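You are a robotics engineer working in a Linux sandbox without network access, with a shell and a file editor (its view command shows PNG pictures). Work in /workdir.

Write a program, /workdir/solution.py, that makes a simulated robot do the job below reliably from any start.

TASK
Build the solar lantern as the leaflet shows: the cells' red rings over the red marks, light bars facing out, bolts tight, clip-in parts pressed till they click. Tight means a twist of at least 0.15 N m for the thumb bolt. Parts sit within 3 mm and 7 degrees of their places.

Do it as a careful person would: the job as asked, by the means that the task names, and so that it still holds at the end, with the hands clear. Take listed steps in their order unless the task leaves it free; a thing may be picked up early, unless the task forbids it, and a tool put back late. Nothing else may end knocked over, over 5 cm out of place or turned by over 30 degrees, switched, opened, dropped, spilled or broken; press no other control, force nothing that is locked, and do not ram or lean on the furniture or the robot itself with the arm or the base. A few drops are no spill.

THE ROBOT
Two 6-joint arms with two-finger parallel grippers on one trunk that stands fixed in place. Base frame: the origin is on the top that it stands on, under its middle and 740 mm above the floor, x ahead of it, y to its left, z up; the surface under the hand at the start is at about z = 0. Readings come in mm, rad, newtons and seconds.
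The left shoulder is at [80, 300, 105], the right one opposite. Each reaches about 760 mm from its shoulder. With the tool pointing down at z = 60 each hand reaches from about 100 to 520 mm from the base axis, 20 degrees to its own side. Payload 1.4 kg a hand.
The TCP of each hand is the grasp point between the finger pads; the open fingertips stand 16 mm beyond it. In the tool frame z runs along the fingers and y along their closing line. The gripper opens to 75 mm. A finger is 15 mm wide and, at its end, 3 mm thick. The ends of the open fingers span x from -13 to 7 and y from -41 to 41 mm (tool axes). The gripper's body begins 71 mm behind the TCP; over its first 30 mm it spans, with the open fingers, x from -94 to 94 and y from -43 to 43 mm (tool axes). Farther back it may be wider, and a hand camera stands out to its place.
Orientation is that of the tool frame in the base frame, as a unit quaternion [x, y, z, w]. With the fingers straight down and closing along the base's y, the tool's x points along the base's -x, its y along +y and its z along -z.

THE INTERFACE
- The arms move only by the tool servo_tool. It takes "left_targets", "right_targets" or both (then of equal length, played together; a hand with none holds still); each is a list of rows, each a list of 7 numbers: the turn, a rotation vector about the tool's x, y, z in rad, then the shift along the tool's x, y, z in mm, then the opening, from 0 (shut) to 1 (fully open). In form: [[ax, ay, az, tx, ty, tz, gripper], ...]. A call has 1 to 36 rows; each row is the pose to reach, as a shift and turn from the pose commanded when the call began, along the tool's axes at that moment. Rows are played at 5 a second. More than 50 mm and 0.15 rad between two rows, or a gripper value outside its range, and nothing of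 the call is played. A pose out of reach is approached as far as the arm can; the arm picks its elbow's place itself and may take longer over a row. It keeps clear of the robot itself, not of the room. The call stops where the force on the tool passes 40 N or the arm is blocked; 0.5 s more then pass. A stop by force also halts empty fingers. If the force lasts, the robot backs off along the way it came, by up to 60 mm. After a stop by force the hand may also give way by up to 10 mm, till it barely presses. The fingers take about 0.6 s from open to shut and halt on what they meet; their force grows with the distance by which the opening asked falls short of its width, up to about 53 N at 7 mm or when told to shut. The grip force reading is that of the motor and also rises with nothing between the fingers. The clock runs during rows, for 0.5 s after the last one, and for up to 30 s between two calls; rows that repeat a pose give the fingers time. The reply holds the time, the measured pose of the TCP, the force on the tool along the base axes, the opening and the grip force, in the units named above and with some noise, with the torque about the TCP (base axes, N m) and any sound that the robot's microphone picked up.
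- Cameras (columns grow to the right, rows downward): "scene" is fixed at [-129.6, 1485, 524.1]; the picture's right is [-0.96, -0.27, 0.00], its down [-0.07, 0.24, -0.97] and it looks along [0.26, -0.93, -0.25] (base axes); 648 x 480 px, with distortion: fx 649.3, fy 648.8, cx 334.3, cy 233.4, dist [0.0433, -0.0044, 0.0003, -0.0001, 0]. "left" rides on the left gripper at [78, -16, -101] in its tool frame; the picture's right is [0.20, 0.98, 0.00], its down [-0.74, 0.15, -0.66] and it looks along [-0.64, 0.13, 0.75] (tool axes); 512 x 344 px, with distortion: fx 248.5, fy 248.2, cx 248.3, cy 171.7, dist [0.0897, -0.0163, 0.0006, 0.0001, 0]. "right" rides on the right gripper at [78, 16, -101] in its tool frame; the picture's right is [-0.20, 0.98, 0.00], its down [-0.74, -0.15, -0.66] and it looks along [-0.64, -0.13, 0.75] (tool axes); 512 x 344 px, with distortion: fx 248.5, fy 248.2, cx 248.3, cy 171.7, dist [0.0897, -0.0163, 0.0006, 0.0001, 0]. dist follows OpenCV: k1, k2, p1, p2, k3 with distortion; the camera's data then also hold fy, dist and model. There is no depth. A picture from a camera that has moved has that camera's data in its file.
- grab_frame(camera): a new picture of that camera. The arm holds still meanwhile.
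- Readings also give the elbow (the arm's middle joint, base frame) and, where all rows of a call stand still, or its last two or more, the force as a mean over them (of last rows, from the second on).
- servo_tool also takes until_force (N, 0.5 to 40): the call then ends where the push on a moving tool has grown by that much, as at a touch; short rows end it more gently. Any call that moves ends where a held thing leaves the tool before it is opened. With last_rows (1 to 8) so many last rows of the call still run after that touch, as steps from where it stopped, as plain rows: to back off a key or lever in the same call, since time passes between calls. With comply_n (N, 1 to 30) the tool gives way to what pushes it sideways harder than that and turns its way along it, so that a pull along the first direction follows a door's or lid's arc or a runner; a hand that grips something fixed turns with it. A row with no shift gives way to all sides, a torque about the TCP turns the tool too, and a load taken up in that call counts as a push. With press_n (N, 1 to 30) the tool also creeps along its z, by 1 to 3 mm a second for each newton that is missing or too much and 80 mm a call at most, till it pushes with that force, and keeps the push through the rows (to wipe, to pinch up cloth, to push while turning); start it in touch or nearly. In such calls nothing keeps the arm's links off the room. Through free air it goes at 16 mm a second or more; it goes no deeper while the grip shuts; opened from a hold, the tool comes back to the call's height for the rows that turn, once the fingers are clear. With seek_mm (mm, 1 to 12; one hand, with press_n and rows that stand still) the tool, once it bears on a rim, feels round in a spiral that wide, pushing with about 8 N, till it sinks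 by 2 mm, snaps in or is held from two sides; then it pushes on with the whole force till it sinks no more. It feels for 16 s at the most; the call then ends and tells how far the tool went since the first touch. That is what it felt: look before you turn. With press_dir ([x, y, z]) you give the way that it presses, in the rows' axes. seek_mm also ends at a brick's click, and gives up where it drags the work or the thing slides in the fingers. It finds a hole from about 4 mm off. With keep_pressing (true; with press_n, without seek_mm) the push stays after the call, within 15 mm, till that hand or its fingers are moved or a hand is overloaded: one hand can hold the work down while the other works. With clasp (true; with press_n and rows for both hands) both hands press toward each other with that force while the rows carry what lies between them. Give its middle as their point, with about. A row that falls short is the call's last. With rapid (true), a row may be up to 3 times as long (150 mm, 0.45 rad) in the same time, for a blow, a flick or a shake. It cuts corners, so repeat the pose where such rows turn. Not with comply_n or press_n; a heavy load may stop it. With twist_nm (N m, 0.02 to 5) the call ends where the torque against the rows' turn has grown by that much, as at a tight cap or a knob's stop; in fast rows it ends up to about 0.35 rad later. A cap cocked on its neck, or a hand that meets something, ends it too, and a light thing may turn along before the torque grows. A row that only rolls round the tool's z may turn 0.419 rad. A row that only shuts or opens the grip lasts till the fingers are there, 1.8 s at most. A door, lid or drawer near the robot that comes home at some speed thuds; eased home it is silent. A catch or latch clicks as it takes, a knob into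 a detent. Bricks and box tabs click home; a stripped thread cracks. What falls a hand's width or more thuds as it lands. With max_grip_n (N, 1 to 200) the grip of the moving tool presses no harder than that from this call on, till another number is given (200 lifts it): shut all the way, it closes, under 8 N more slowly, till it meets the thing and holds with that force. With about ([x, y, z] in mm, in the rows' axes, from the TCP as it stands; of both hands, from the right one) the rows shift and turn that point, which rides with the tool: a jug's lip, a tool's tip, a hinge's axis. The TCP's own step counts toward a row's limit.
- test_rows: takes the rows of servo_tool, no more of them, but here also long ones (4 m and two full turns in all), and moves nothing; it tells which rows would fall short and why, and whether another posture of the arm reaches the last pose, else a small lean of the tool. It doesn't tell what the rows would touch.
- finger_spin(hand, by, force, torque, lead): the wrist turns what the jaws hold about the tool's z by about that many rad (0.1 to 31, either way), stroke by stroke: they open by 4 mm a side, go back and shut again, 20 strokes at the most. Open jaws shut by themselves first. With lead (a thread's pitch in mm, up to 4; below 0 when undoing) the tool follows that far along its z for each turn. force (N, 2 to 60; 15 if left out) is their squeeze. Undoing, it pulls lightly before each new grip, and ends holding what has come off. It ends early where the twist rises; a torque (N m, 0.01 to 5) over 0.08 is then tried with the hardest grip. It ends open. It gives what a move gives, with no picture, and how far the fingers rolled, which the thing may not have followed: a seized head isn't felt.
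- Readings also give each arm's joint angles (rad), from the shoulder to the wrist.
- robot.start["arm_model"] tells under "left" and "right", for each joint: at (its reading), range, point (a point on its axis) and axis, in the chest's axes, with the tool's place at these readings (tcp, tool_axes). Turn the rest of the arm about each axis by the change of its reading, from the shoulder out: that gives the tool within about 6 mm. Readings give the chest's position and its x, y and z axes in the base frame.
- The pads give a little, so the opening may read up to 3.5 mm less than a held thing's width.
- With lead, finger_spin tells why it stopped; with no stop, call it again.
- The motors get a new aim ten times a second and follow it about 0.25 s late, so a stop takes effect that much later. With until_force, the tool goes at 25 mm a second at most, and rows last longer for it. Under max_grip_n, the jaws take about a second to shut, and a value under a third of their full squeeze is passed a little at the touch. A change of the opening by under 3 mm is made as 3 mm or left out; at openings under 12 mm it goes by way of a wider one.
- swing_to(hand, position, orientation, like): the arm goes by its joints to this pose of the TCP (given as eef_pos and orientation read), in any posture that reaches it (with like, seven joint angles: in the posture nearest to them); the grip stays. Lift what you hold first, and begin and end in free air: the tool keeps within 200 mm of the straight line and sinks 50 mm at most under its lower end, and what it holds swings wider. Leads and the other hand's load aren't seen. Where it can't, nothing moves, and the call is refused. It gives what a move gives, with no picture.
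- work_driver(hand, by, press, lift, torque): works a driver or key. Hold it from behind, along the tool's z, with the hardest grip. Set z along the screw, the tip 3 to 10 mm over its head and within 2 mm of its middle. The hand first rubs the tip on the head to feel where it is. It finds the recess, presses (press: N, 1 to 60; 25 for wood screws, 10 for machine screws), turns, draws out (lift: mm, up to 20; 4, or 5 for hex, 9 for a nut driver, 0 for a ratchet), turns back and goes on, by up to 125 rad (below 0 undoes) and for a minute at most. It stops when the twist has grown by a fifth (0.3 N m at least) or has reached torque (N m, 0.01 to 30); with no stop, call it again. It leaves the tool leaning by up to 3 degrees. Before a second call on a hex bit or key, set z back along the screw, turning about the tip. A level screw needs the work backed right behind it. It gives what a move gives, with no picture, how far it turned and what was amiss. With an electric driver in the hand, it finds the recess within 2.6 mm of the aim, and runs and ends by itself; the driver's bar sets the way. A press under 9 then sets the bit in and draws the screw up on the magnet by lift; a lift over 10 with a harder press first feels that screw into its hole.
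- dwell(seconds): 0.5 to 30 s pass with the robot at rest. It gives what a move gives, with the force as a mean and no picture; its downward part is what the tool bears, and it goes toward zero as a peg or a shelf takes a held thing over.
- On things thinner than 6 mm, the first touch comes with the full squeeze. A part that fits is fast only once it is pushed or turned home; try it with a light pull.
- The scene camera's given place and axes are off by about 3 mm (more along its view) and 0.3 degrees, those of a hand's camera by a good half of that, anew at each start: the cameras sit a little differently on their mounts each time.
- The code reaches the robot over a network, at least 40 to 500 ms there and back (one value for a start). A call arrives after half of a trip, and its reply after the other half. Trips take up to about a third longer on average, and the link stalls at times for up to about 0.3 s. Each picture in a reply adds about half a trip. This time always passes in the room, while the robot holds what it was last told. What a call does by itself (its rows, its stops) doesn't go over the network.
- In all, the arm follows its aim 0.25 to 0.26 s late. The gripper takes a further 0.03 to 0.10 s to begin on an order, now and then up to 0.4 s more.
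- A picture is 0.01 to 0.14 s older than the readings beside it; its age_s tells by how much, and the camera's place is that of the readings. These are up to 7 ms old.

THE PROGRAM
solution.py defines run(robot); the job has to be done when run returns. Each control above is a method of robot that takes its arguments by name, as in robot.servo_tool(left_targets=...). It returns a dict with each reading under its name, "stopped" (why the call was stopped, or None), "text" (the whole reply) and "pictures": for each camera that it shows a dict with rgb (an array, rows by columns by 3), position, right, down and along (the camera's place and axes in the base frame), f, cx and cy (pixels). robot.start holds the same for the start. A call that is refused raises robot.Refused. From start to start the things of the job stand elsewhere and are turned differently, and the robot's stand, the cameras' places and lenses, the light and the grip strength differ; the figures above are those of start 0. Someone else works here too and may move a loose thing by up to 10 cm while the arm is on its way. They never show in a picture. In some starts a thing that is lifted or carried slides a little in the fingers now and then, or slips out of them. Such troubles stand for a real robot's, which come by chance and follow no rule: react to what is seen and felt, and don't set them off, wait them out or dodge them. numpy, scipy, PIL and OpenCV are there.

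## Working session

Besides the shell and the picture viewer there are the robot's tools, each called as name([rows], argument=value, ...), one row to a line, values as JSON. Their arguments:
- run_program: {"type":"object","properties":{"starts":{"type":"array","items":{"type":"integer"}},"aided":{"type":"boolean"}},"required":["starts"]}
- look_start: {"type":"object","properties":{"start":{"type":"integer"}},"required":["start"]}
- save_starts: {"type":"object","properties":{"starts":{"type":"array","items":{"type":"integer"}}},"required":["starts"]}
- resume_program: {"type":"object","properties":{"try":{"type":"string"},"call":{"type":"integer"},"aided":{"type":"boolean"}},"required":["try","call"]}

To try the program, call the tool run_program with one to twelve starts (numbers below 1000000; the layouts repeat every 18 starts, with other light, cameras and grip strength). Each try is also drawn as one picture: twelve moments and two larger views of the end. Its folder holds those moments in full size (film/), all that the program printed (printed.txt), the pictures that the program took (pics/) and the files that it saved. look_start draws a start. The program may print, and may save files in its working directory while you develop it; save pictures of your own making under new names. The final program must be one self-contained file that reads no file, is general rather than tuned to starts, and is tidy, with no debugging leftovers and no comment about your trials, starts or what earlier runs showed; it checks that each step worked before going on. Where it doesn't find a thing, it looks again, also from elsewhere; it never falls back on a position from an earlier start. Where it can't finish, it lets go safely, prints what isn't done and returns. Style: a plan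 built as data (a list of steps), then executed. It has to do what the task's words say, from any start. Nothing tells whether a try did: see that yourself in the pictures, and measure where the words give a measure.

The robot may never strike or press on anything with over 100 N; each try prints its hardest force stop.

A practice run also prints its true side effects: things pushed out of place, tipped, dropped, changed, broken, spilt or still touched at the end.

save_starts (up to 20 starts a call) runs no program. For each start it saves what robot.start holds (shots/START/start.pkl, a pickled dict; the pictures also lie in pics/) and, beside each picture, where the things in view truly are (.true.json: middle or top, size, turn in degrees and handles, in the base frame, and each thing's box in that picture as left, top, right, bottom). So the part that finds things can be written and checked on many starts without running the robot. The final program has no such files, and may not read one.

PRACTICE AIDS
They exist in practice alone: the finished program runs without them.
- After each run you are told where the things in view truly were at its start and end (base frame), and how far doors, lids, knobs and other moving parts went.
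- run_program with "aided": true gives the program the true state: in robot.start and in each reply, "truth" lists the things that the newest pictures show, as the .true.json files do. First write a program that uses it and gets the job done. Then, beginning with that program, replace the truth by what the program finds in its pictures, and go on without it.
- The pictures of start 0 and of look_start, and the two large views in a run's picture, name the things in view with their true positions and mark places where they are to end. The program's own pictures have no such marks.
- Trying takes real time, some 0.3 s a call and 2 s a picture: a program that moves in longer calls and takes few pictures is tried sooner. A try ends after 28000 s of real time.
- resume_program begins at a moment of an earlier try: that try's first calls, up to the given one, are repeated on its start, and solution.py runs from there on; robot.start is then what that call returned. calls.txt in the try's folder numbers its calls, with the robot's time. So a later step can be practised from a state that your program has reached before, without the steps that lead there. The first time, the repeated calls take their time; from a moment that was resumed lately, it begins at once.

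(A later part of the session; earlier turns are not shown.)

```bash
cd /workdir; cat src/20_solids* src/30_vision*
```

```text
# ---------------------------------------------------------------- solids

COLOURS = {
    'table': (40, 98, 93), 'finger': (58, 58, 58), 'black': (62, 58, 58), 'dark': (18, 18, 18),
    'green': (65, 165, 85), 'white': (225, 225, 225), 'brass': (190, 160, 85), 'red': (215, 65, 68),
    'purple': (165, 105, 210), 'blue': (45, 105, 200), 'steel': (185, 187, 182), 'yellow': (230, 203, 58),
    'grey': (170, 170, 170), 'tray': (215, 215, 215), 'navy': (62, 58, 92), 'copper': (215, 120, 60),
    'amber': (215, 165, 50), 'glass': (160, 168, 163), 'alloy': (195, 195, 188), 'shank': (150, 165, 160),
}
SHINY = {'steel': (0.36, 0.6, 0.58), 'glass': (0.57, 0.69, 0.69), 'alloy': (0.37, 0.46, 0.46),
         'yellow': (0.72, 0.68, 0.45), 'shank': (0.56, 0.65, 0.64)}


class Prism:
    """A box with rounded upright edges; with the full radius it is a cylinder. Holes are prisms too."""

    def __init__(self, paint, length, width, z0, z1, radius=0.0, x=0.0, y=0.0, frame=None, holes=(), light=1.0):
        self.half = np.array([length / 2, width / 2, (z1 - z0) / 2])
        self.radius = radius
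        self.frame = (np.eye(4) if frame is None else frame) @ shift(x, y, (z0 + z1) / 2)
        self.back = inv(self.frame)
        self.holes = list(holes)
        self.rims = np.array([-1, 1]) * self.half[2]
        for hole in self.holes:
            own = hole.back @ self.frame
            if own[2, 2] > 0.99:
                hole.rims = np.clip(hole.rims, *(own[2, 3] + self.rims))
        self.colour = np.array(COLOURS[paint]) * light
        self.side_light = np.array(SHINY.get(paint, (0.56, 0.58, 0.58)))

    def span(self, origin, rays):
        """Where each ray enters and leaves."""
        o, d = apply(self.back, origin), rays @ self.back[:3, :3].T
        d = np.where(np.abs(d) < 1e-9, 1e-9, d)

        def slab(axis, half):
            middle, reach = -o[axis] / d[:, axis], half / np.abs(d[:, axis])
            return middle - reach, middle + reach

        def box(hx, hy):
            (a, b), (c, e) = slab(0, hx), slab(1, hy)
            near, far = np.maximum(a, c), np.minimum(b, e)
            return np.where(near < far, near, np.inf), np.where(near < far, far, -np.inf)

        def disc(cx, cy):
            a = d[:, 0] ** 2 + d[:, 1] ** 2
            middle = -((o[0] - cx) * d[:, 0] + (o[1] - cy) * d[:, 1]) / a
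            square = middle ** 2 - ((o[0] - cx) ** 2 + (o[1] - cy) ** 2 - self.radius ** 2) / a
            reach = np.where(square > 0, np.sqrt(np.abs(square)), -np.inf)
            return middle - reach, middle + reach

        (hx, hy, hz), r = self.half, self.radius
        if r == 0:
            pieces = [box(hx, hy)]
        elif max(hx, hy) - r < 1e-6:
            pieces = [disc(0, 0)]
        else:
            pieces = [box(hx, hy - r), box(hx - r, hy)]
            pieces += [disc(a * (hx - r), b * (hy - r)) for a in (-1, 1) for b in (-1, 1)]
        near, far = slab(2, hz)
        return (np.maximum(near, np.min([p[0] for p in pieces], 0)),
                np.minimum(far, np.max([p[1] for p in pieces], 0)))

    def distance(self, points):
        over = np.abs(apply(self.back, points)) - self.half + (self.radius, self.radius, 0)
        flat = norm(np.maximum(over[:, :2], 0)) + np.minimum(over[:, :2].max(1), 0) - self.radius
        both = np.c_[flat, over[:, 2]]
        return norm(np.maximum(both, 0)) + np.minimum(both.max(1), 0)

    def normal(self, points):
        local = apply(self.back, points)
        over = np.abs(local) - self.half + (self.radius, self.radius, 0)
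        side = np.maximum(over[:, :2], 0) if self.radius else over[:, :2] >= over[:, 1::-1]
        out = np.c_[unit(side * 1.0), np.zeros(len(local))]
        out[over[:, 2] > -1e-4] = EZ
        return (out * np.sign(local)) @ self.frame[:3, :3].T

    def edge_marks(self, eye, pitch):
        """Points on the rims and upright outlines: corner shares (3), rounding normal (2), tangent (3), edge."""
        (hx, hy, _), r, hz = self.half, self.radius, np.ptp(self.rims) / 2
        eye = apply(self.back, eye)
        lines = []

        def spread(length):
            count = max(1, int(length / pitch))
            return (np.arange(count) + 0.5) / count * 2 - 1

        def add(*columns):
            lines.append(np.column_stack(np.broadcast_arrays(*columns, len(lines))))

        for end in (-1, 1):
            for side in (-1, 1):
                if hx - r > 0.5:
                    add(spread(2 * (hx - r)) * (1 - 0.5 / hx), side, end, 0, side, 1, 0, 0)
                if hy - r > 0.5:
                    add(side, spread(2 * (hy - r)) * (1 - 0.5 / hy), end, side, 0, 0, 1, 0)
        for a, b in itertools.product((-1, 1), repeat=2):
            if r == 0:
                add(a, b, spread(2 * hz), 0, 0, 0, 0, 1)
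                continue
            angle = (spread(r * np.pi / 2) + 1) * np.pi / 4
            nx, ny = a * np.cos(angle), b * np.sin(angle)
            for end in (-1, 1):
                add(a, b, end, nx, ny, -ny, nx, 0)
            toward = eye[:2] - (a * (hx - r), b * (hy - r))
            for way in (-1, 1):
                angle = np.arctan2(toward[1], toward[0]) + way * np.arccos(min(1.0, r / max(norm(toward), 1e-6)))
                if np.cos(angle) * a >= 0 and np.sin(angle) * b >= 0:
                    add(a, b, spread(2 * hz), np.cos(angle), np.sin(angle), 0, 0, 1)
        return np.vstack(lines)

    def points_at(self, marks):
        local = marks[:, :3] * (self.half - (self.radius, self.radius, 0))
        local[:, :2] += marks[:, 3:5] * self.radius
        local[:, 2] = np.interp(marks[:, 2], (-1, 1), self.rims)
        return apply(self.frame, local)

    def moved(self, place):
        twin = copy.copy(self)
        twin.frame = place @ self.frame
        twin.back = inv(twin.frame)
        twin.holes = [hole.moved(place) for hole in self.holes]
        return twin

    def corners(self):
        signs = np.array(list(itertools.product((-1, 1), repeat=3)))
        return apply(self.frame, signs * self.half)


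def rod(paint, diameter, z0, z1, **more):
    return Prism(paint, diameter, diameter, z0, z1, diameter / 2, **more)


class Hull:
    """A convex solid through given points; it only hides what lies behind it."""

    holes = ()

    def __init__(self, paint, points):
        self.points = np.array(points, float)
        self.planes = np.unique(np.round(ConvexHull(self.points).equations, 6), axis=0)
        self.colour = np.array(COLOURS[paint], float)
        self.side_light = np.full(3, 0.8)

    def span(self, origin, rays):
        slope = rays @ self.planes[:, :3].T
        cross = -(self.planes[:, :3] @ origin + self.planes[:, 3]) / np.where(np.abs(slope) < 1e-9, 1e-9, slope)
        return np.where(slope < 0, cross, -np.inf).max(1), np.where(slope >= 0, cross, np.inf).min(1)

    def distance(self, points):
        return (points @ self.planes[:, :3].T + self.planes[:, 3]).max(1)

    def normal(self, points):
        return self.planes[(points @ self.planes[:, :3].T + self.planes[:, 3]).argmax(1), :3]

    def corners(self):
        return self.points


class Shape:
    """A rigid union of solids."""

    def __init__(self, *solids):
        self.solids = solids
        self.pieces = [piece for solid in solids for piece in (solid, *solid.holes)]
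        corners = np.vstack([solid.corners() for solid in solids])
        self.low, self.high = corners.min(0), corners.max(0)
        self.middle = (self.low + self.high) / 2
        self.box = Prism('dark', *(self.high - self.low)[:2], self.low[2], self.high[2], 0, *self.middle[:2])
        self.reach = norm(self.high - self.middle)

    def cast(self, origin, rays):
        """Depth, piece and normal of the first hit of each ray."""
        depth, piece = np.full(len(rays), np.inf), np.full(len(rays), -1)
        near, far = self.box.span(origin, rays)
        inside = np.flatnonzero((near < far) & (far > 0))
        for solid in self.solids if len(inside) else ():
            near, far = solid.span(origin, rays[inside])
            met = (near < far) & (near > 0) & (near < depth[inside])
            if not met.any():
                continue
            rows, near, far = inside[met], near[met], far[met]
            first = self.pieces.index(solid)
            which = np.full(len(rows), first)
            gaps = [hole.span(origin, rays[rows]) for hole in solid.holes]
            for number, (start, end) in 2 * list(enumerate(gaps)):
                through = (start <= near + 1e-3) & (end > near)
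                near, which = np.where(through, end, near), np.where(through, first + 1 + number, which)
            hit = (near < far - 1e-3) & (near < depth[rows])
            depth[rows[hit]], piece[rows[hit]] = near[hit], which[hit]
        normal = np.zeros((len(rays), 3))
        for number in np.unique(piece[piece >= 0]):
            rows = piece == number
            face = self.pieces[number].normal(origin + rays[rows] * depth[rows, None])
            normal[rows] = -face * np.sign((face * rays[rows]).sum(1))[:, None]
        return depth, piece, normal

    def distance(self, points):
        return np.min([np.max([solid.distance(points), *[-hole.distance(points) for hole in solid.holes]], 0)
                       for solid in self.solids], 0)

    def skin(self):
        """Points along the solids' edges, about 6 mm apart."""
        points = np.vstack([solid.points_at(solid.edge_marks(eye, 3.0)) for solid in self.solids
                            for eye in 1000 * np.eye(3)])
        points = points[self.distance(points) < 0.1]
        return points[np.unique(np.rint(points / 6), axis=0, return_index=True)[1]]

    def floor(self, rotation):
        """How far the lowest point lies under the origin when the shape is turned so."""
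        points = np.vstack([solid.points_at(solid.edge_marks(1000 * EZ, 1.0)) for solid in self.solids])
        return -(points[self.distance(points) < 0.1] @ rotation[2, :3]).min()


def trace(scene, origin, rays):
    """Depth, colour and owner (-1: the bench) that rays meet in a list of (shape, pose)."""
    depth = np.where(rays[:, 2] < -1e-3, -origin[2] / np.minimum(rays[:, 2], -1e-3), 3000.0)
    colour = np.tile(np.array(COLOURS['table'], float), (len(rays), 1))
    owner = np.full(len(rays), -1)
    for number, (shape, place) in enumerate(scene):
        toward = apply(place, shape.middle) - origin
        rows = np.flatnonzero(toward @ toward - np.maximum(rays @ toward, 0) ** 2 < shape.reach ** 2)
        if not len(rows):
            continue
        found, piece, normal = shape.cast(apply(inv(place), origin), rays[rows] @ place[:3, :3])
        hit = np.isfinite(found) & ((found < depth[rows]) | (owner[rows] < 0))
        rows, piece = rows[hit], piece[hit]
        up = np.clip(normal[hit] @ place[2, :3], -0.4, 1)[:, None]
        base = np.array([p.colour for p in shape.pieces])[piece]
        side = np.array([p.side_light for p in shape.pieces])[piece]
        depth[rows], colour[rows], owner[rows] = found[hit], base * (side + (1 - side) * up), number
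    return depth, colour, owner


# ---------------------------------------------------------------- pictures and edges

TAP = 0.5
TAPS = np.arange(-4, 4.01, TAP)
BLUR = 0.8
PALETTE = {name: COLOURS[name] for name in ('table', 'black', 'green', 'grey', 'red', 'purple', 'blue', 'yellow', 'navy')}
PALETTE['glass'] = (88, 112, 108)


def tint(rgb):
    """Colours in a space in which shade counts for little."""
    logs = np.log(rgb + 32.0)
    return np.stack([logs[..., 0] - logs[..., 1], logs[..., 2] - logs[..., 1], 0.33 * logs[..., 1]], -1)


class Lens:
    def __init__(self, data):
        self.size = np.array(np.shape(data['rgb'])[1::-1])
        self.focal = np.array([data['f'], data.get('fy', data['f'])])
        self.centre = np.array([data['cx'], data['cy']])
        self.dist = np.array(data.get('dist', np.zeros(5)), float)

    def project(self, points):
        """Pixels of points that are given in the camera's frame."""
        x, y = np.moveaxis(points[..., :2] / np.maximum(points[..., 2:], 1.0), -1, 0)
        k1, k2, p1, p2, _ = self.dist
        square = np.minimum(x * x + y * y, 2.5)
        gain = 1 + square * (k1 + k2 * square)
        bent = (x * gain + 2 * p1 * x * y + p2 * (square + 2 * x * x),
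                y * gain + 2 * p2 * x * y + p1 * (square + 2 * y * y))
        return np.stack(bent, -1) * self.focal + self.centre

    def rays(self, pixels):
        matrix = np.diag(np.r_[self.focal, 1.0])
        matrix[:2, 2] = self.centre
        flat = cv2.undistortPoints(np.asarray(pixels, float).reshape(-1, 1, 2), matrix, self.dist)[:, 0]
        return unit(np.c_[flat, np.ones(len(flat))])

    def shows(self, pixels, margin=0):
        return ((pixels > margin) & (pixels < self.size - 1 - margin)).all(-1)

    def at(self, image, pixels):
        spots = np.clip(np.rint(pixels).astype(int), 0, self.size - 1)
        return image[spots[..., 1], spots[..., 0]]

    def silhouette(self, shape, seen, grown=0):
        """A mask that covers each solid of a shape."""
        mask = np.zeros(self.size[::-1], np.uint8)
        for solid in shape.solids:
            corners = apply(seen, solid.corners())
            points = np.linspace(corners[:, None], corners[None], 5).reshape(-1, 3)
            points = points[points[:, 2] > 0.4 * norm(points)]
            if len(points):
                cv2.fillConvexPoly(mask, cv2.convexHull(np.rint(self.project(points)).astype(np.int32)), 1)
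        return cv2.dilate(mask, np.ones((2 * grown + 1,) * 2)) > 0


class Picture(Lens):
    def __init__(self, data):
        super().__init__(data)
        self.rgb = np.asarray(data['rgb'], np.float32)
        self.slopes, self.blurs = {}, {}
        self.hidden = np.zeros(self.rgb.shape[:2], bool)

    def tints(self):
        return tint(cv2.GaussianBlur(self.rgb, (0, 0), 0.7))

    def paints(self):
        """For each pixel, the number of the nearest colour of the palette."""
        return np.argmin([norm(self.tints - tint(np.array(colour))) for colour in PALETTE.values()], 0)

    def painted(self, name):
        return self.paints == list(PALETTE).index(name)

    def soft(self, blur):
        if blur not in self.blurs:
            self.blurs[blur] = cv2.GaussianBlur(self.rgb, (0, 0), blur)
        return self.blurs[blur]

    def slope(self, blur):
        """Colour gradients along x and y, scaled so that any clear edge has a length near 1."""
        if blur not in self.slopes:
            soft = self.soft(blur)
            both = np.dstack([cv2.Sobel(soft, -1, 1, 0, scale=1 / 8), cv2.Sobel(soft, -1, 0, 1, scale=1 / 8)])
            power = (both ** 2).sum(2)
            level = np.sqrt(cv2.GaussianBlur(power, (0, 0), 1.5 * blur) + power)
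            self.slopes[blur] = both * (~self.hidden / (0.7 * level + 6.0 / blur))[..., None]
        return self.slopes[blur]


def lookup(image, pixels, way=cv2.INTER_LINEAR):
    return cv2.remap(image, pixels.astype(np.float32), None, way, borderMode=cv2.BORDER_REPLICATE)


class Outline:
    """The edges of the first thing of a scene as a camera should see them, with the colours on their two sides.

    A thing that stands off the bench can have anything behind it, so those colours are taken from the picture."""

    def __init__(self, picture, camera, scene, spacing=2.5):
        shape, place = scene[0]
        self.picture, self.camera, self.scene = picture, camera, scene
        seen = inv(camera) @ place
        eye = inv(seen)[:3, 3]
        pitch = spacing * norm(eye - shape.middle) / picture.focal[0]
        marks = [piece.edge_marks(eye, pitch) for piece in shape.pieces]
        self.points = np.vstack([piece.points_at(m) for piece, m in zip(shape.pieces, marks)])
        tangents = np.vstack([m[:, 5:8] @ piece.frame[:3, :3].T for piece, m in zip(shape.pieces, marks)])
        self.edge = np.concatenate([100 * k + m[:, 8] for k, m in enumerate(marks)]).astype(int)
        ahead = apply(seen, self.points)
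        self.range = norm(ahead)
        self.pixels = picture.project(ahead)
        along = picture.project(ahead + 0.1 * tangents @ seen[:3, :3].T) - self.pixels
        self.normals = unit(along)[:, ::-1] * (1, -1)
        stretch = norm(along) * 10 * self.range / picture.focal[0]
        curve = np.concatenate([piece.radius * m[:, 7] for piece, m in zip(shape.pieces, marks)])
        self.slack = self.range / 110 + np.sqrt(0.6 * curve * self.range / picture.focal[0]) / np.maximum(stretch, 0.25)
        self.keep(picture.shows(self.pixels, 4) & (ahead[:, 2] > 20) & (stretch > 0.25))
        depth, colour, owner = self.across(np.array([-0.2, 0.2]))
        self.contrast = colour[:, 1] - colour[:, 0]
        self.outward = np.diff((owner != 0) * 1)[:, 0] * (apply(place, self.points)[:, 2] > 45)
        self.inner = np.where(self.outward[:, None] > 0, colour[:, 0], colour[:, 1])
        gap = np.where(owner == 0, np.abs(depth - self.range[:, None]), np.inf).min(1)
        telling = norm(self.contrast) > np.where(owner.max(1) > 0, 45, 14)
        telling |= (self.outward != 0) & (owner.min(1) < 0)
        self.keep((gap < self.slack) & (depth.min(1) > self.range - self.slack) & telling)

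    def keep(self, rows):
        for name in ('points', 'edge', 'slack', 'range', 'pixels', 'normals', 'contrast', 'outward', 'inner', 'kernel', 'zero'):
            if hasattr(self, name):
                setattr(self, name, getattr(self, name)[rows])

    def __len__(self):
        return len(self.points)

    def across(self, offsets):
        pixels = self.pixels[:, None] + offsets[:, None] * self.normals[:, None]
        rays = self.picture.rays(pixels) @ self.camera[:3, :3].T if len(self) else np.zeros((0, 3))
        depth, colour, owner = trace(self.scene, self.camera[:3, 3], rays)
        size = pixels.shape[:2]
        return depth.reshape(size), colour.reshape(*size, 3), owner.reshape(size)

    def agreement(self, pixels, blur):
        """How well each edge point fits the picture if it lies at pixels (trials x points x 2)."""
        slopes = self.picture.at(self.picture.slope(blur), pixels)
        normals, rows = self.normals.astype(np.float32), self.outward != 0
        slopes = slopes[..., :3] * normals[:, :1] + slopes[..., 3:] * normals[:, 1:]
        fits = np.einsum('tpk,pk->tp', slopes, unit(self.contrast).astype(np.float32))
        if rows.any():
            way = self.outward[rows, None]
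            behind = self.picture.at(self.picture.soft(blur), pixels[:, rows] + (1 + 1.5 * blur) * way * normals[rows])
            fits[:, rows] = np.einsum('tpk,tpk->tp', slopes[:, rows], way * unit(behind - self.inner[rows]))
        return fits * self.picture.shows(pixels)

    def prepare(self):
        """Draws the expected colour profile across each edge point; its slope is the filter that finds it."""
        offsets = np.arange(-4.125, 4.2, TAP / 2)
        _, colour, owner = self.across(offsets)
        behind = self.picture.at(self.picture.soft(1.0), self.pixels + 3.5 * self.outward[:, None] * self.normals)
        colour = np.where(((owner != 0) & (self.outward[:, None] * offsets > 0))[..., None], behind[:, None], colour)
        self.contrast = np.where(self.outward[:, None], self.outward[:, None] * (behind - self.inner), self.contrast)
        colour = (colour[:, ::2] + colour[:, 1::2]) / 2
        slope = gaussian_filter1d(colour, BLUR / TAP, axis=1, order=1, mode='nearest')
        self.kernel = (slope * np.exp(-0.5 * (TAPS / 1.2) ** 2)[:, None])[:, 4:-4]
        own = self.respond(slope)
        best = own[:, 1:-1].argmax(1) + 1
        self.zero = peak_at(own, best) * TAP - 2
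        self.kernel = self.kernel / np.maximum(own.max(1), 1e-6)[:, None, None]
        self.keep((np.abs(self.zero) < 0.7) & (np.sqrt(np.maximum(own.max(1), 0)) > 4))
        return self

    def respond(self, slope):
        windows = np.lib.stride_tricks.sliding_window_view(slope, self.kernel.shape[1], axis=1)
        return np.einsum('psck,pkc->ps', windows, self.kernel)

    def measure(self, pixels, reach):
        """Offset along the normal of the edge nearest to each pixel, and its strength (1: as expected)."""
        offsets = np.arange(-reach - 3, reach + 3.01, TAP)
        line = pixels[:, None] + offsets[:, None] * self.normals[:, None]
        along = (self.normals[:, ::-1] * (1, -1))[:, None]
        profile = sum(lookup(self.picture.rgb, line + k * along, cv2.INTER_CUBIC) for k in (-0.9, 0, 0.9)) / 3
        response = self.respond(np.gradient(profile, axis=1))
        places = offsets[4:-4]
        inner = response[:, 1:-1]
        crest = (inner >= response[:, :-2]) & (inner >= response[:, 2:]) & (inner > 0)
        merit = crest * np.minimum(inner, 1.0) * np.exp(-0.5 * (places[1:-1] / (0.7 * reach)) ** 2)
        best = merit.argmax(1) + 1
        strength = response[np.arange(len(best)), best] * (merit.max(1) > 0)
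        return places[0] + peak_at(response, best) * TAP - self.zero, strength

    def jacobian(self, seen):
        """Pixels of the points, and their motion along the normals for a twist of the thing in its own frame."""
        ahead = apply(seen, self.points)
        pixels = self.picture.project(ahead)
        moved = self.picture.project(ahead[:, None] + 0.01 * seen[:3, :3].T) - pixels[:, None]
        pull = np.einsum('pak,pk->pa', moved, self.normals) * 100
        return pixels, np.c_[pull, np.cross(self.points, pull)]

    def weights(self, strength):
        """Points of one edge share their bias, so a long edge counts for less than its number of points."""
        _, group, count = np.unique(self.edge, return_inverse=True, return_counts=True)
        noise = 0.12 + 9.0 / np.maximum(norm(self.contrast) * np.minimum(strength, 1.5), 1.0)
        bias = 0.015 + (0.13 * self.picture.focal[0] / self.range) ** 2
        return (strength > 0.2) / (noise ** 2 + bias * count[group])


def peak_at(curves, index):
    rows = np.arange(len(curves))
    before, at, after = (curves[rows, index + k] for k in (-1, 0, 1))
    return index + np.clip(0.5 * (before - after) / np.minimum(before - 2 * at + after, -1e-9), -1, 1)


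def rough_fit(outline, seen, doubt, dice):
    """Draws poses from the doubt about a thing and narrows them down to the one whose edges agree best."""
    root = np.linalg.cholesky(doubt + 1e-10 * np.eye(6))
    rows = np.linspace(0, len(outline) - 1, min(len(outline), 110)).astype(int)
    outline.keep(rows)

    def pixels_for(draws):
        twists = draws @ root.T
        points = outline.points @ Rotation.from_rotvec(twists[:, 3:]).as_matrix().transpose(0, 2, 1)
        return outline.picture.project(apply(seen, points + twists[:, None, :3]))

    sway = np.sqrt(((pixels_for(np.eye(6)) - outline.pixels) ** 2).sum(2).mean(1).sum())
    kept, scatter, count = np.zeros((1, 6)), 1.3, int(np.clip(12 * sway ** 2, 200, 1200))
    while True:
        blur = 4.0 if sway * scatter > 12 else 2.0 if sway * scatter > 3 else 1.0
        draws = np.vstack([kept, kept[np.arange(count) % len(kept)] + scatter * dice.normal(size=(count, 6))])
        merit = outline.agreement(pixels_for(draws), blur).mean(1) - 0.004 * (draws ** 2).sum(1)
        kept, scatter, count = draws[np.argsort(-merit)[:10]], scatter * 0.4, 250
        if sway * scatter < 0.6:
            return root @ kept[0], merit.max()


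Fit = namedtuple('Fit', 'place information edges count')


def fine_fit(picture, camera, scene, start, doubt):
    """Moves the first thing of a scene until its edges lie on the picture's. The doubt is about its place there."""
    shape, expected = scene[0]
    scene, place = list(scene), start
    prior = np.linalg.inv(doubt + 1e-10 * np.eye(6))
    for reach in (3, 2):
        scene[0] = shape, place
        outline = Outline(picture, camera, scene)
        if len(outline) < 8 or len(outline.prepare()) < 8:
            return None
        offsets, strength = outline.measure(outline.pixels, reach)
        targets = outline.pixels + offsets[:, None] * outline.normals
        for step in range(5):
            pixels, jacobian = outline.jacobian(inv(camera) @ place)
            misses = ((targets - pixels) * outline.normals).sum(1)
            weights = outline.weights(strength) / (1 + (misses / max(0.55, reach / (step + 1.5))) ** 2) ** 2
            information = (jacobian.T * weights) @ jacobian
            pull = jacobian.T @ (weights * misses) + prior @ twist_of(inv(place) @ expected)
            place = place @ step_of(np.linalg.solve(information + prior, pull))
    pixels, jacobian = outline.jacobian(inv(camera) @ place)
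    misses = ((targets - pixels) * outline.normals).sum(1)
    found = (np.abs(misses) < 0.9) & (strength > 0.25)
    return Fit(place, information, found.mean(), len(outline))


def expected_colours(picture, camera, scene, pixels):
    """The colours that a scene gives the pixels, with a camera's blur, and who owns each pixel."""
    spots = pixels[:, None] + np.array([(0, 0), (1.4, 0), (-0.7, 1.2), (-0.7, -1.2)])
    _, colours, owners = trace(scene, camera[:3, 3], picture.rays(spots) @ camera[:3, :3].T)
    return colours.reshape(-1, 4, 3).mean(1), owners[::4]


def pixels_around(picture, shape, seen, most=500):
    rows, columns = np.nonzero(picture.silhouette(shape, seen, 3))
    return np.c_[columns, rows][::max(1, len(rows) // most)]


def likeness(picture, camera, scene, shades=(1,)):
    """The share of the pixels on and round the first thing of a scene that have its colours, in the best of some shades."""
    shape, place = scene[0]
    pixels = pixels_around(picture, shape, inv(camera) @ place)
    if len(pixels) < 10:
        return 0.0
    colours, owners = expected_colours(picture, camera, scene, pixels)
    good = np.exp(-(norm(tint(np.multiply.outer(shades, colours)) - picture.at(picture.tints, pixels)) / 0.28) ** 2)
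    inside, beside = (good[:, owners == owner].mean(1).max() if owner in owners else 1.0 * (owner < 0) for owner in (0, -1))
    return inside * (0.5 + 0.5 * beside) if len(shades) == 1 else inside
```

```bash
cd /workdir; cat src/57_clutter* src/40_kin*; grep -n "def lay_down" -A22 bak/src_ctx6a/85*; grep -n "def set_down" -A30 bak/src_ctx6a/85*
```

```text
# ---------------------------------------------------------------- what else stands on the bench

CELL = 8.0
GRID_LOW, GRID_SIZE = np.array([-60.0, -700.0, 0.0]), (108, 205, 42)
LEAFLET_SLOPE = 2.6


class Clutter:
    """Space is taken to be filled over every spot that no picture shows as bare bench or as part of the kit."""

    def __init__(self):
        self.notes = []
        self.distances = self.bare = None

    def note(self, view, things):
        picture, camera = view.picture, view.camera()
        kit = picture.hidden.astype(np.uint8)
        for ball in view.other_arm:
            ahead = apply(inv(camera), ball[:3])
            if ahead[2] > 0.4 * norm(ahead):
                size = 1.1 * ball[3] * picture.focal[0] * norm(ahead) / ahead[2] ** 2
                cv2.circle(kit, tuple(picture.project(ahead).astype(int).tolist()), int(size), 1, -1)
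        kit = kit > 0
        for thing in things:
            if thing.known:
                kit |= picture.silhouette(thing.shape, inv(camera) @ thing.pose(), 5)
        bench = cv2.erode(picture.painted('table').astype(np.uint8), np.ones((3, 3)))
        _, patches, stats, _ = cv2.connectedComponentsWithStats(cv2.morphologyEx(bench, cv2.MORPH_OPEN, np.ones((5, 5))))
        bench = (patches > 0) & (stats[patches, cv2.CC_STAT_AREA] > 900)
        near_bench = cv2.dilate(bench.astype(np.uint8), np.ones((7, 7))) > 0
        paper = picture.rgb.min(2) > 165
        classes = np.select([bench, kit | near_bench, paper], [1, 0, 3], 2).astype(np.uint8)
        self.notes.append((view.arm, view.joints, classes))
        self.distances = None

    def excuse(self, thing):
        """What the pictures show at the place of a thing that has now been found is no clutter."""
        for arm, joints, classes in self.notes:
            seen = inv(arm.pose_at(joints) @ arm.camera.local) @ thing.pose()
            classes[arm.lens.silhouette(thing.shape, seen, 5) & (classes > 1)] = 0
        self.distances = None

    def sights(self, points):
        """For each point, how often it was seen against nothing known, the bench, some thing and paper."""
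        counts = np.zeros((len(points), 4))
        for arm, joints, classes in self.notes:
            ahead = apply(inv(arm.pose_at(joints) @ arm.camera.local), points)
            rows = np.flatnonzero((ahead[:, 2] > 0.55 * norm(ahead)) & (norm(ahead) < 800))
            pixels = arm.lens.project(ahead[rows])
            counts[rows, arm.lens.at(classes, pixels) * arm.lens.shows(pixels)] += 1
        return counts

    def rebuild(self):
        cells = GRID_LOW + CELL * np.moveaxis(np.indices(GRID_SIZE), 0, -1)
        _, bench, other, paper = self.sights(cells[:, :, 0].reshape(-1, 3)).T.reshape(4, *GRID_SIZE[:2])
        taken = ((bench == 0) & (other + paper > 0)).astype(np.uint8)
        taken = cv2.morphologyEx(taken, cv2.MORPH_OPEN, np.ones((2, 2)), anchor=(0, 0)) & taken
        white = cv2.blur(paper * taken, (21, 15)) > 0.25 * cv2.blur((paper + other) * taken, (21, 15))
        white &= cv2.erode(cv2.dilate(cv2.erode(taken, np.ones((15, 15))), np.ones((27, 27))), np.ones((3, 3))) > 0
        rows = np.arange(GRID_SIZE[0])[:, None]
        behind = CELL * (rows - np.maximum.accumulate(np.where(taken, -1, rows), 0))
        heights = np.where(white, LEAFLET_SLOPE * behind, 70) * taken
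        filled = cells[..., 2] < heights[..., None]
        filled[filled] = self.sights(cells[filled])[:, 1] == 0
        self.distances = distance_transform_edt(~filled, CELL).astype(np.float32) - CELL / 2
        self.bare, self.heights = bench > 0, (filled * cells[..., 2]).max(2)

    def distance(self, points):
        if self.distances is None:
            self.rebuild()
        return map_coordinates(self.distances, ((points - GRID_LOW) / CELL).T, order=1, mode='nearest')

    def is_bare(self, points):
        """Whether the bench has been seen under each point."""
        self.distance(points[:1])
        return map_coordinates(self.bare * 1.0, ((points - GRID_LOW)[:, :2] / CELL).T, order=0) > 0
# ---------------------------------------------------------------- the arms' build

JOINT_LOW = np.array([-2.583, -1.536, 0.035, -1.536, 0.035, -2.059])
JOINT_HIGH = np.array([3.019, 2.059, 3.054, 1.536, 3.107, 2.059])
JOINT_KEEP = np.array([0.1, 0.1, 0.42, 0.03, 0.25, 0.04])
UPPER_ARM, FOREARM, WRIST = 264.0, np.array([245.0, 0.0, 60.0]), 74.0
TIP = 16.5
FINGER = np.array([  # z, far x, near x, inner y, outer y
    (TIP, -5, 6, 0, 2.6), (0, -19, 7, 0, 6.5), (-35, -52, 9.5, 0.4, 15.5), (-55, -92, 11, 0.9, 23), (-71, -92, 12, 1, 23)])


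def spin(axis, angles):
    """Turns about the axis 0, 1 or 2, as an array of poses."""
    out = np.zeros(np.shape(angles) + (4, 4))
    a, b = (axis + 1) % 3, (axis + 2) % 3
    out[..., axis, axis] = out[..., 3, 3] = 1
    out[..., a, a] = out[..., b, b] = np.cos(angles)
    out[..., b, a] = np.sin(angles)
    out[..., a, b] = -out[..., b, a]
    return out


def link_poses(sign, joints):
    """The six links and the tool in the frame of the arm's stand. The sign is -1 for the left arm."""
    q = np.moveaxis(joints, -1, 0)
    steps = (shift(0, 0, 105) @ spin(2, sign * q[0]), shift(20) @ spin(1, q[1]),
             shift(0, 0, UPPER_ARM) @ spin(1, q[2] - np.pi / 2), shift(*FOREARM) @ spin(1, q[3]),
             shift(WRIST) @ spin(2, sign * (np.pi / 2 - q[4])), spin(0, sign * q[5]), shift(166.3, 0, -44) @ rot_y(90))
    return list(itertools.accumulate(steps, np.matmul))


def joint_screws(sign, joints):
    """The twist of the tool, in its own axes, for a turn of each joint."""
    *links, tool = link_poses(sign, joints)
    axes = (sign * EZ, EY, EY, EY, -sign * EZ, sign * EX)
    return np.array([adjoint(inv(tool) @ link)[:, 3:] @ axis for link, axis in zip(links, axes)]).T


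def solve_joints(sign, tools):
    """The joints for tool poses in the frame of the arm's stand; NaN where there are none."""
    wrist = tools[..., :3, :] @ (-44, 0, -166.3, 1) - (0, 0, 105)
    swivel = np.arctan2(wrist[..., 1], wrist[..., 0])
    rest = spin(2, -swivel) @ tools
    side = np.arcsin(np.clip(rest[..., 1, 2], -1, 1))
    pitch = (np.arctan2(-rest[..., 2, 2], rest[..., 0, 2]) + 2) % (2 * np.pi) - 2
    rest = spin(2, -side) @ spin(1, -pitch) @ rest
    out = norm(wrist[..., :2]) - 20 - WRIST * np.cos(pitch)
    up = wrist[..., 2] + WRIST * np.sin(pitch)
    fore = norm(FOREARM)
    cosine = (out ** 2 + up ** 2 - UPPER_ARM ** 2 - fore ** 2) / (2 * UPPER_ARM * fore)
    bend = np.arccos(np.where(np.abs(cosine) < 0.995, cosine, np.nan))
    shoulder = np.arctan2(out, up) - np.arctan2(fore * np.sin(bend), UPPER_ARM + fore * cosine)
    elbow = bend + np.arctan2(FOREARM[2], FOREARM[0])
    return np.stack([sign * swivel, shoulder, elbow, pitch - shoulder - elbow + np.pi / 2, np.pi / 2 - sign * side,
                     sign * np.arctan2(rest[..., 2, 1], rest[..., 1, 1])], -1)


def joint_room(joints):
    """How far the joints are from the ends of their useful range, in rad."""
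    return np.nan_to_num((np.minimum(joints - JOINT_LOW, JOINT_HIGH - joints) - JOINT_KEEP).min(-1), nan=-9.0)


def finger_shape():
    """The finger on the tool's +y side when shut, a little larger than it is, and the rail it runs on."""
    grown = FINGER + (0, -0.7, 0.7, -0.4, 0.7)
    grown[0, 0] += 0.7
    return [[(x, y, cut[0]) for cut in pair for x in cut[1:3] for y in cut[3:]] for pair in zip(grown, grown[1:])]


def finger_balls():
    """Balls (x, y, z, radius) that fill the finger on the tool's +y side when shut."""
    balls, z = [], TIP - 1.3
    while z > -71:
        far, near, inner, outer = (np.interp(-z, -FINGER[:, 0], FINGER[:, k]) for k in range(1, 5))
        radius = (outer - inner) / 2
        pitch = max(3.0, 1.2 * radius)
        xs = np.linspace(far + radius, near - 0.8 * radius, int((near - far) / pitch) + 1)
        balls += [(x, inner + radius, z, radius) for x in xs]
        z -= pitch
    for z in (-12, -24, -35, -45, -55, -66):
        far, near, inner, outer = (np.interp(-z, -FINGER[:, 0], FINGER[:, k]) for k in range(1, 5))
        balls += [(far, inner + 1, z, 1), (far, outer, z, 1), (near, outer, z, 1)]
    return np.array(balls)


def hand_balls(sign, opening):
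    """Balls that fill the fingers, the gripper's body and the camera, in the tool's frame; for one opening or many."""
    body = [(x, y, -86, 20) for x in (-74, -53, -31, -10) for y in (-28, 0, 28)]
    body += [(x, y, z, 1) for x in (-94, 10) for y in (-43, 0, 43) for z in (-71, -101)]
    body += [(-44, 0, z, 38) for z in (-115, -140, -165)]
    body += [(x, sign * (x + 44) / 8, -116, 12) for x in (0, 18, 36, 54)] + [(84, 16 * sign, -108, 21)]
    finger = padded(FINGER_BALLS) + np.asarray(opening)[..., None, None] * (0, 0.5, 0, 0)
    body = np.broadcast_to(padded(np.array(body, float)), finger.shape[:-2] + (len(body), 4))
    return np.concatenate([finger, finger * (1, -1, 1, 1), body], -2)


def padded(balls):
    """The farther from the fingers' ends, the less surely the hand's place is known."""
    return balls + np.clip(0.035 * (norm(balls[:, :3] - TIP * EZ) - 35), 0, 4)[:, None] * (0, 0, 0, 1)


FINGER_BALLS = finger_balls()
FINGERS = [Shape(*[Hull('finger', np.array(points) * (1, side, 1)) for points in finger_shape()]) for side in (-1, 1)]
RAIL = Shape(Prism('finger', 106, 130, -101, -66, x=-39))
LINK_BALLS = [  # link, then x, y, z and radius in its frame
    *[(0, 0, 0, z, 52) for z in (-70, -35, 0)], *[(1, 0, 0, z, 45) for z in range(45, 280, 44)],
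    *[(2, x, 0, 60, 40) for x in range(40, 250, 41)], (3, 40, 0, 0, 40), (3, 74, 0, 0, 40), (3, 74, 0, 40, 36)]
58:    def lay_down(self, move, goal):
59-        arm, part = move.arm, move.arm.held
60-        goal = min((goal @ twin for twin in twins_of(part.kind)),
61-                   key=lambda each: norm(turn_of((each @ inv(part.local))[:3, :3].T @ move.place.tool[:3, :3])))
62-        if not self.travel(arm, arm.joints_for(raised(goal @ inv(part.local), 22))):
63-            raise Setback(f'no way to lay the {part.kind} down')
64-        view = self.snap(arm)
65-        dbg('sight', self, view, [part], self.see_held(view, part))
66-        arm.slide_to(raised(goal @ inv(part.local), 4), 6)
67-        arm.slide_to(raised(goal @ inv(part.local), -1.5), 2, free=False)
68-        dbg('down', twist_of(inv(goal) @ part.pose()))
69-        part.lay(settled(part.shape, part.pose()), 2, 3)
70-        self.let_go(arm, move.place.opening, move.back)
71-        self.check_on(self.snap(arm), part)
72-
73-    def stand_foot(self, steps):
74-        sites, costs, _ = self.rate_sites(steps)
75-        costs[0] -= 4
76-        for row in np.argsort(costs)[:12]:
77-            if row == 0 or self.set_down(self.foot, sites[row]):
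78-                return
79-
80-    def relay(self, part, step):
47:    def set_down(self, part, goal):
48-        """Moves a part to another place on the bench."""
49-        place = Place(self.room(*self.family(part)), part.kind, [goal], 22, 0)
50-        move = plan_move(self.arms, grasps_of(part.kind), self.pick_of(part), place)
51-        if not move:
52-            return False
53-        dbg('plan', 'shift ' + part.kind, move)
54-        self.take(part, move)
55-        self.lay_down(move, goal)
56-        return True
57-
58-    def lay_down(self, move, goal):
59-        arm, part = move.arm, move.arm.held
60-        goal = min((goal @ twin for twin in twins_of(part.kind)),
61-                   key=lambda each: norm(turn_of((each @ inv(part.local))[:3, :3].T @ move.place.tool[:3, :3])))
62-        if not self.travel(arm, arm.joints_for(raised(goal @ inv(part.local), 22))):
63-            raise Setback(f'no way to lay the {part.kind} down')
64-        view = self.snap(arm)
65-        dbg('sight', self, view, [part], self.see_held(view, part))
66-        arm.slide_to(raised(goal @ inv(part.local), 4), 6)
67-        arm.slide_to(raised(goal @ inv(part.local), -1.5), 2, free=False)
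68-        dbg('down', twist_of(inv(goal) @ part.pose()))
69-        part.lay(settled(part.shape, part.pose()), 2, 3)
70-        self.let_go(arm, move.place.opening, move.back)
71-        self.check_on(self.snap(arm), part)
72-
73-    def stand_foot(self, steps):
74-        sites, costs, _ = self.rate_sites(steps)
75-        costs[0] -= 4
76-        for row in np.argsort(costs)[:12]:
77-            if row == 0 or self.set_down(self.foot, sites[row]):
```

```bash
cd /workdir; ls runs | tail -8; ls runs/020_start0 runs/020_start0/pics | head -30; du -sh runs/020_start0/* ; cat dev/sheet.py; cat runs/020_start0/calls.txt | tail -3; ls runs/020_start0/pics | tail -4; ls runs/020_start0/ov | tail -4
```

```text
014_start0
015_start0
016_start0
017_start0
018_start0
019_start0
020_start0
021_start0
runs/020_start0:
calls.txt
dbg.txt
film
film.png
log.pkl
ov
pics
printed.txt
solution.py
st

runs/020_start0/pics:
675_right.json
675_right.png
680_right.json
680_right.png
689_right.json
689_right.png
692_left.json
692_left.png
693_right.json
693_right.png
695_left.json
695_left.png
696_right.json
696_right.png
703_right.json
703_right.png
704_left.json
24K	runs/020_start0/calls.txt
12K	runs/020_start0/dbg.txt
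2.6M	runs/020_start0/film
1.2M	runs/020_start0/film.png
35M	runs/020_start0/log.pkl
20M	runs/020_start0/ov
17M	runs/020_start0/pics
0	runs/020_start0/printed.txt
132K	runs/020_start0/solution.py
39M	runs/020_start0/st
import pickle,sys,numpy as np,cv2
def pics(run): 
    import glob
    d=glob.glob(f'/workdir/runs/{run}*')[0]
    return [e for e in pickle.load(open(d+'/log.pkl','rb')) if e['kind']=='pic']
def sheet(ims,cols,out='/tmp/a.png'):
    h=max(i.shape[0] for i in ims); w=max(i.shape[1] for i in ims)
    ims=[cv2.copyMakeBorder(i,0,h-i.shape[0],0,w-i.shape[1],0) for i in ims]
    ims+= [ims[0]*0]*(-len(ims)%cols)
    cv2.imwrite(out,np.vstack([np.hstack(ims[i:i+cols]) for i in range(0,len(ims),cols)]))
def crop(e,box,z,gain=1.0):
    im=e['pic']['rgb'][:,:,::-1]
    if box: im=im[box[1]:box[3],box[0]:box[2]]
    im=(255*(im/255.)**(1/gain)).astype(np.uint8)
    im=cv2.resize(im,None,fx=z,fy=z,interpolation=cv2.INTER_CUBIC)[::-1,::-1].copy()
    cv2.putText(im,e['tag'],(4,14),0,0.5,(0,255,255),1); return im
if __name__=='__main__':
    run,pre=sys.argv[1:3]; box=eval(sys.argv[3]); z=float(sys.argv[4]); cols=int(sys.argv[5]); gain=float(sys.argv[6]) if len(sys.argv)>6 else 1
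    sheet([crop(e,box,z,gain) for e in pics(run) if e['tag'].startswith(tuple(pre.split(',')))],cols)
906 1714.7 s servo_tool
907 1714.9 s grab_frame
908 1716.7 s servo_tool
961_right.json
961_right.png
968_right.json
968_right.png
0869_r_turn.npz
0869_r_turn.pkl
0893_r_turn.npz
0893_r_turn.pkl
```

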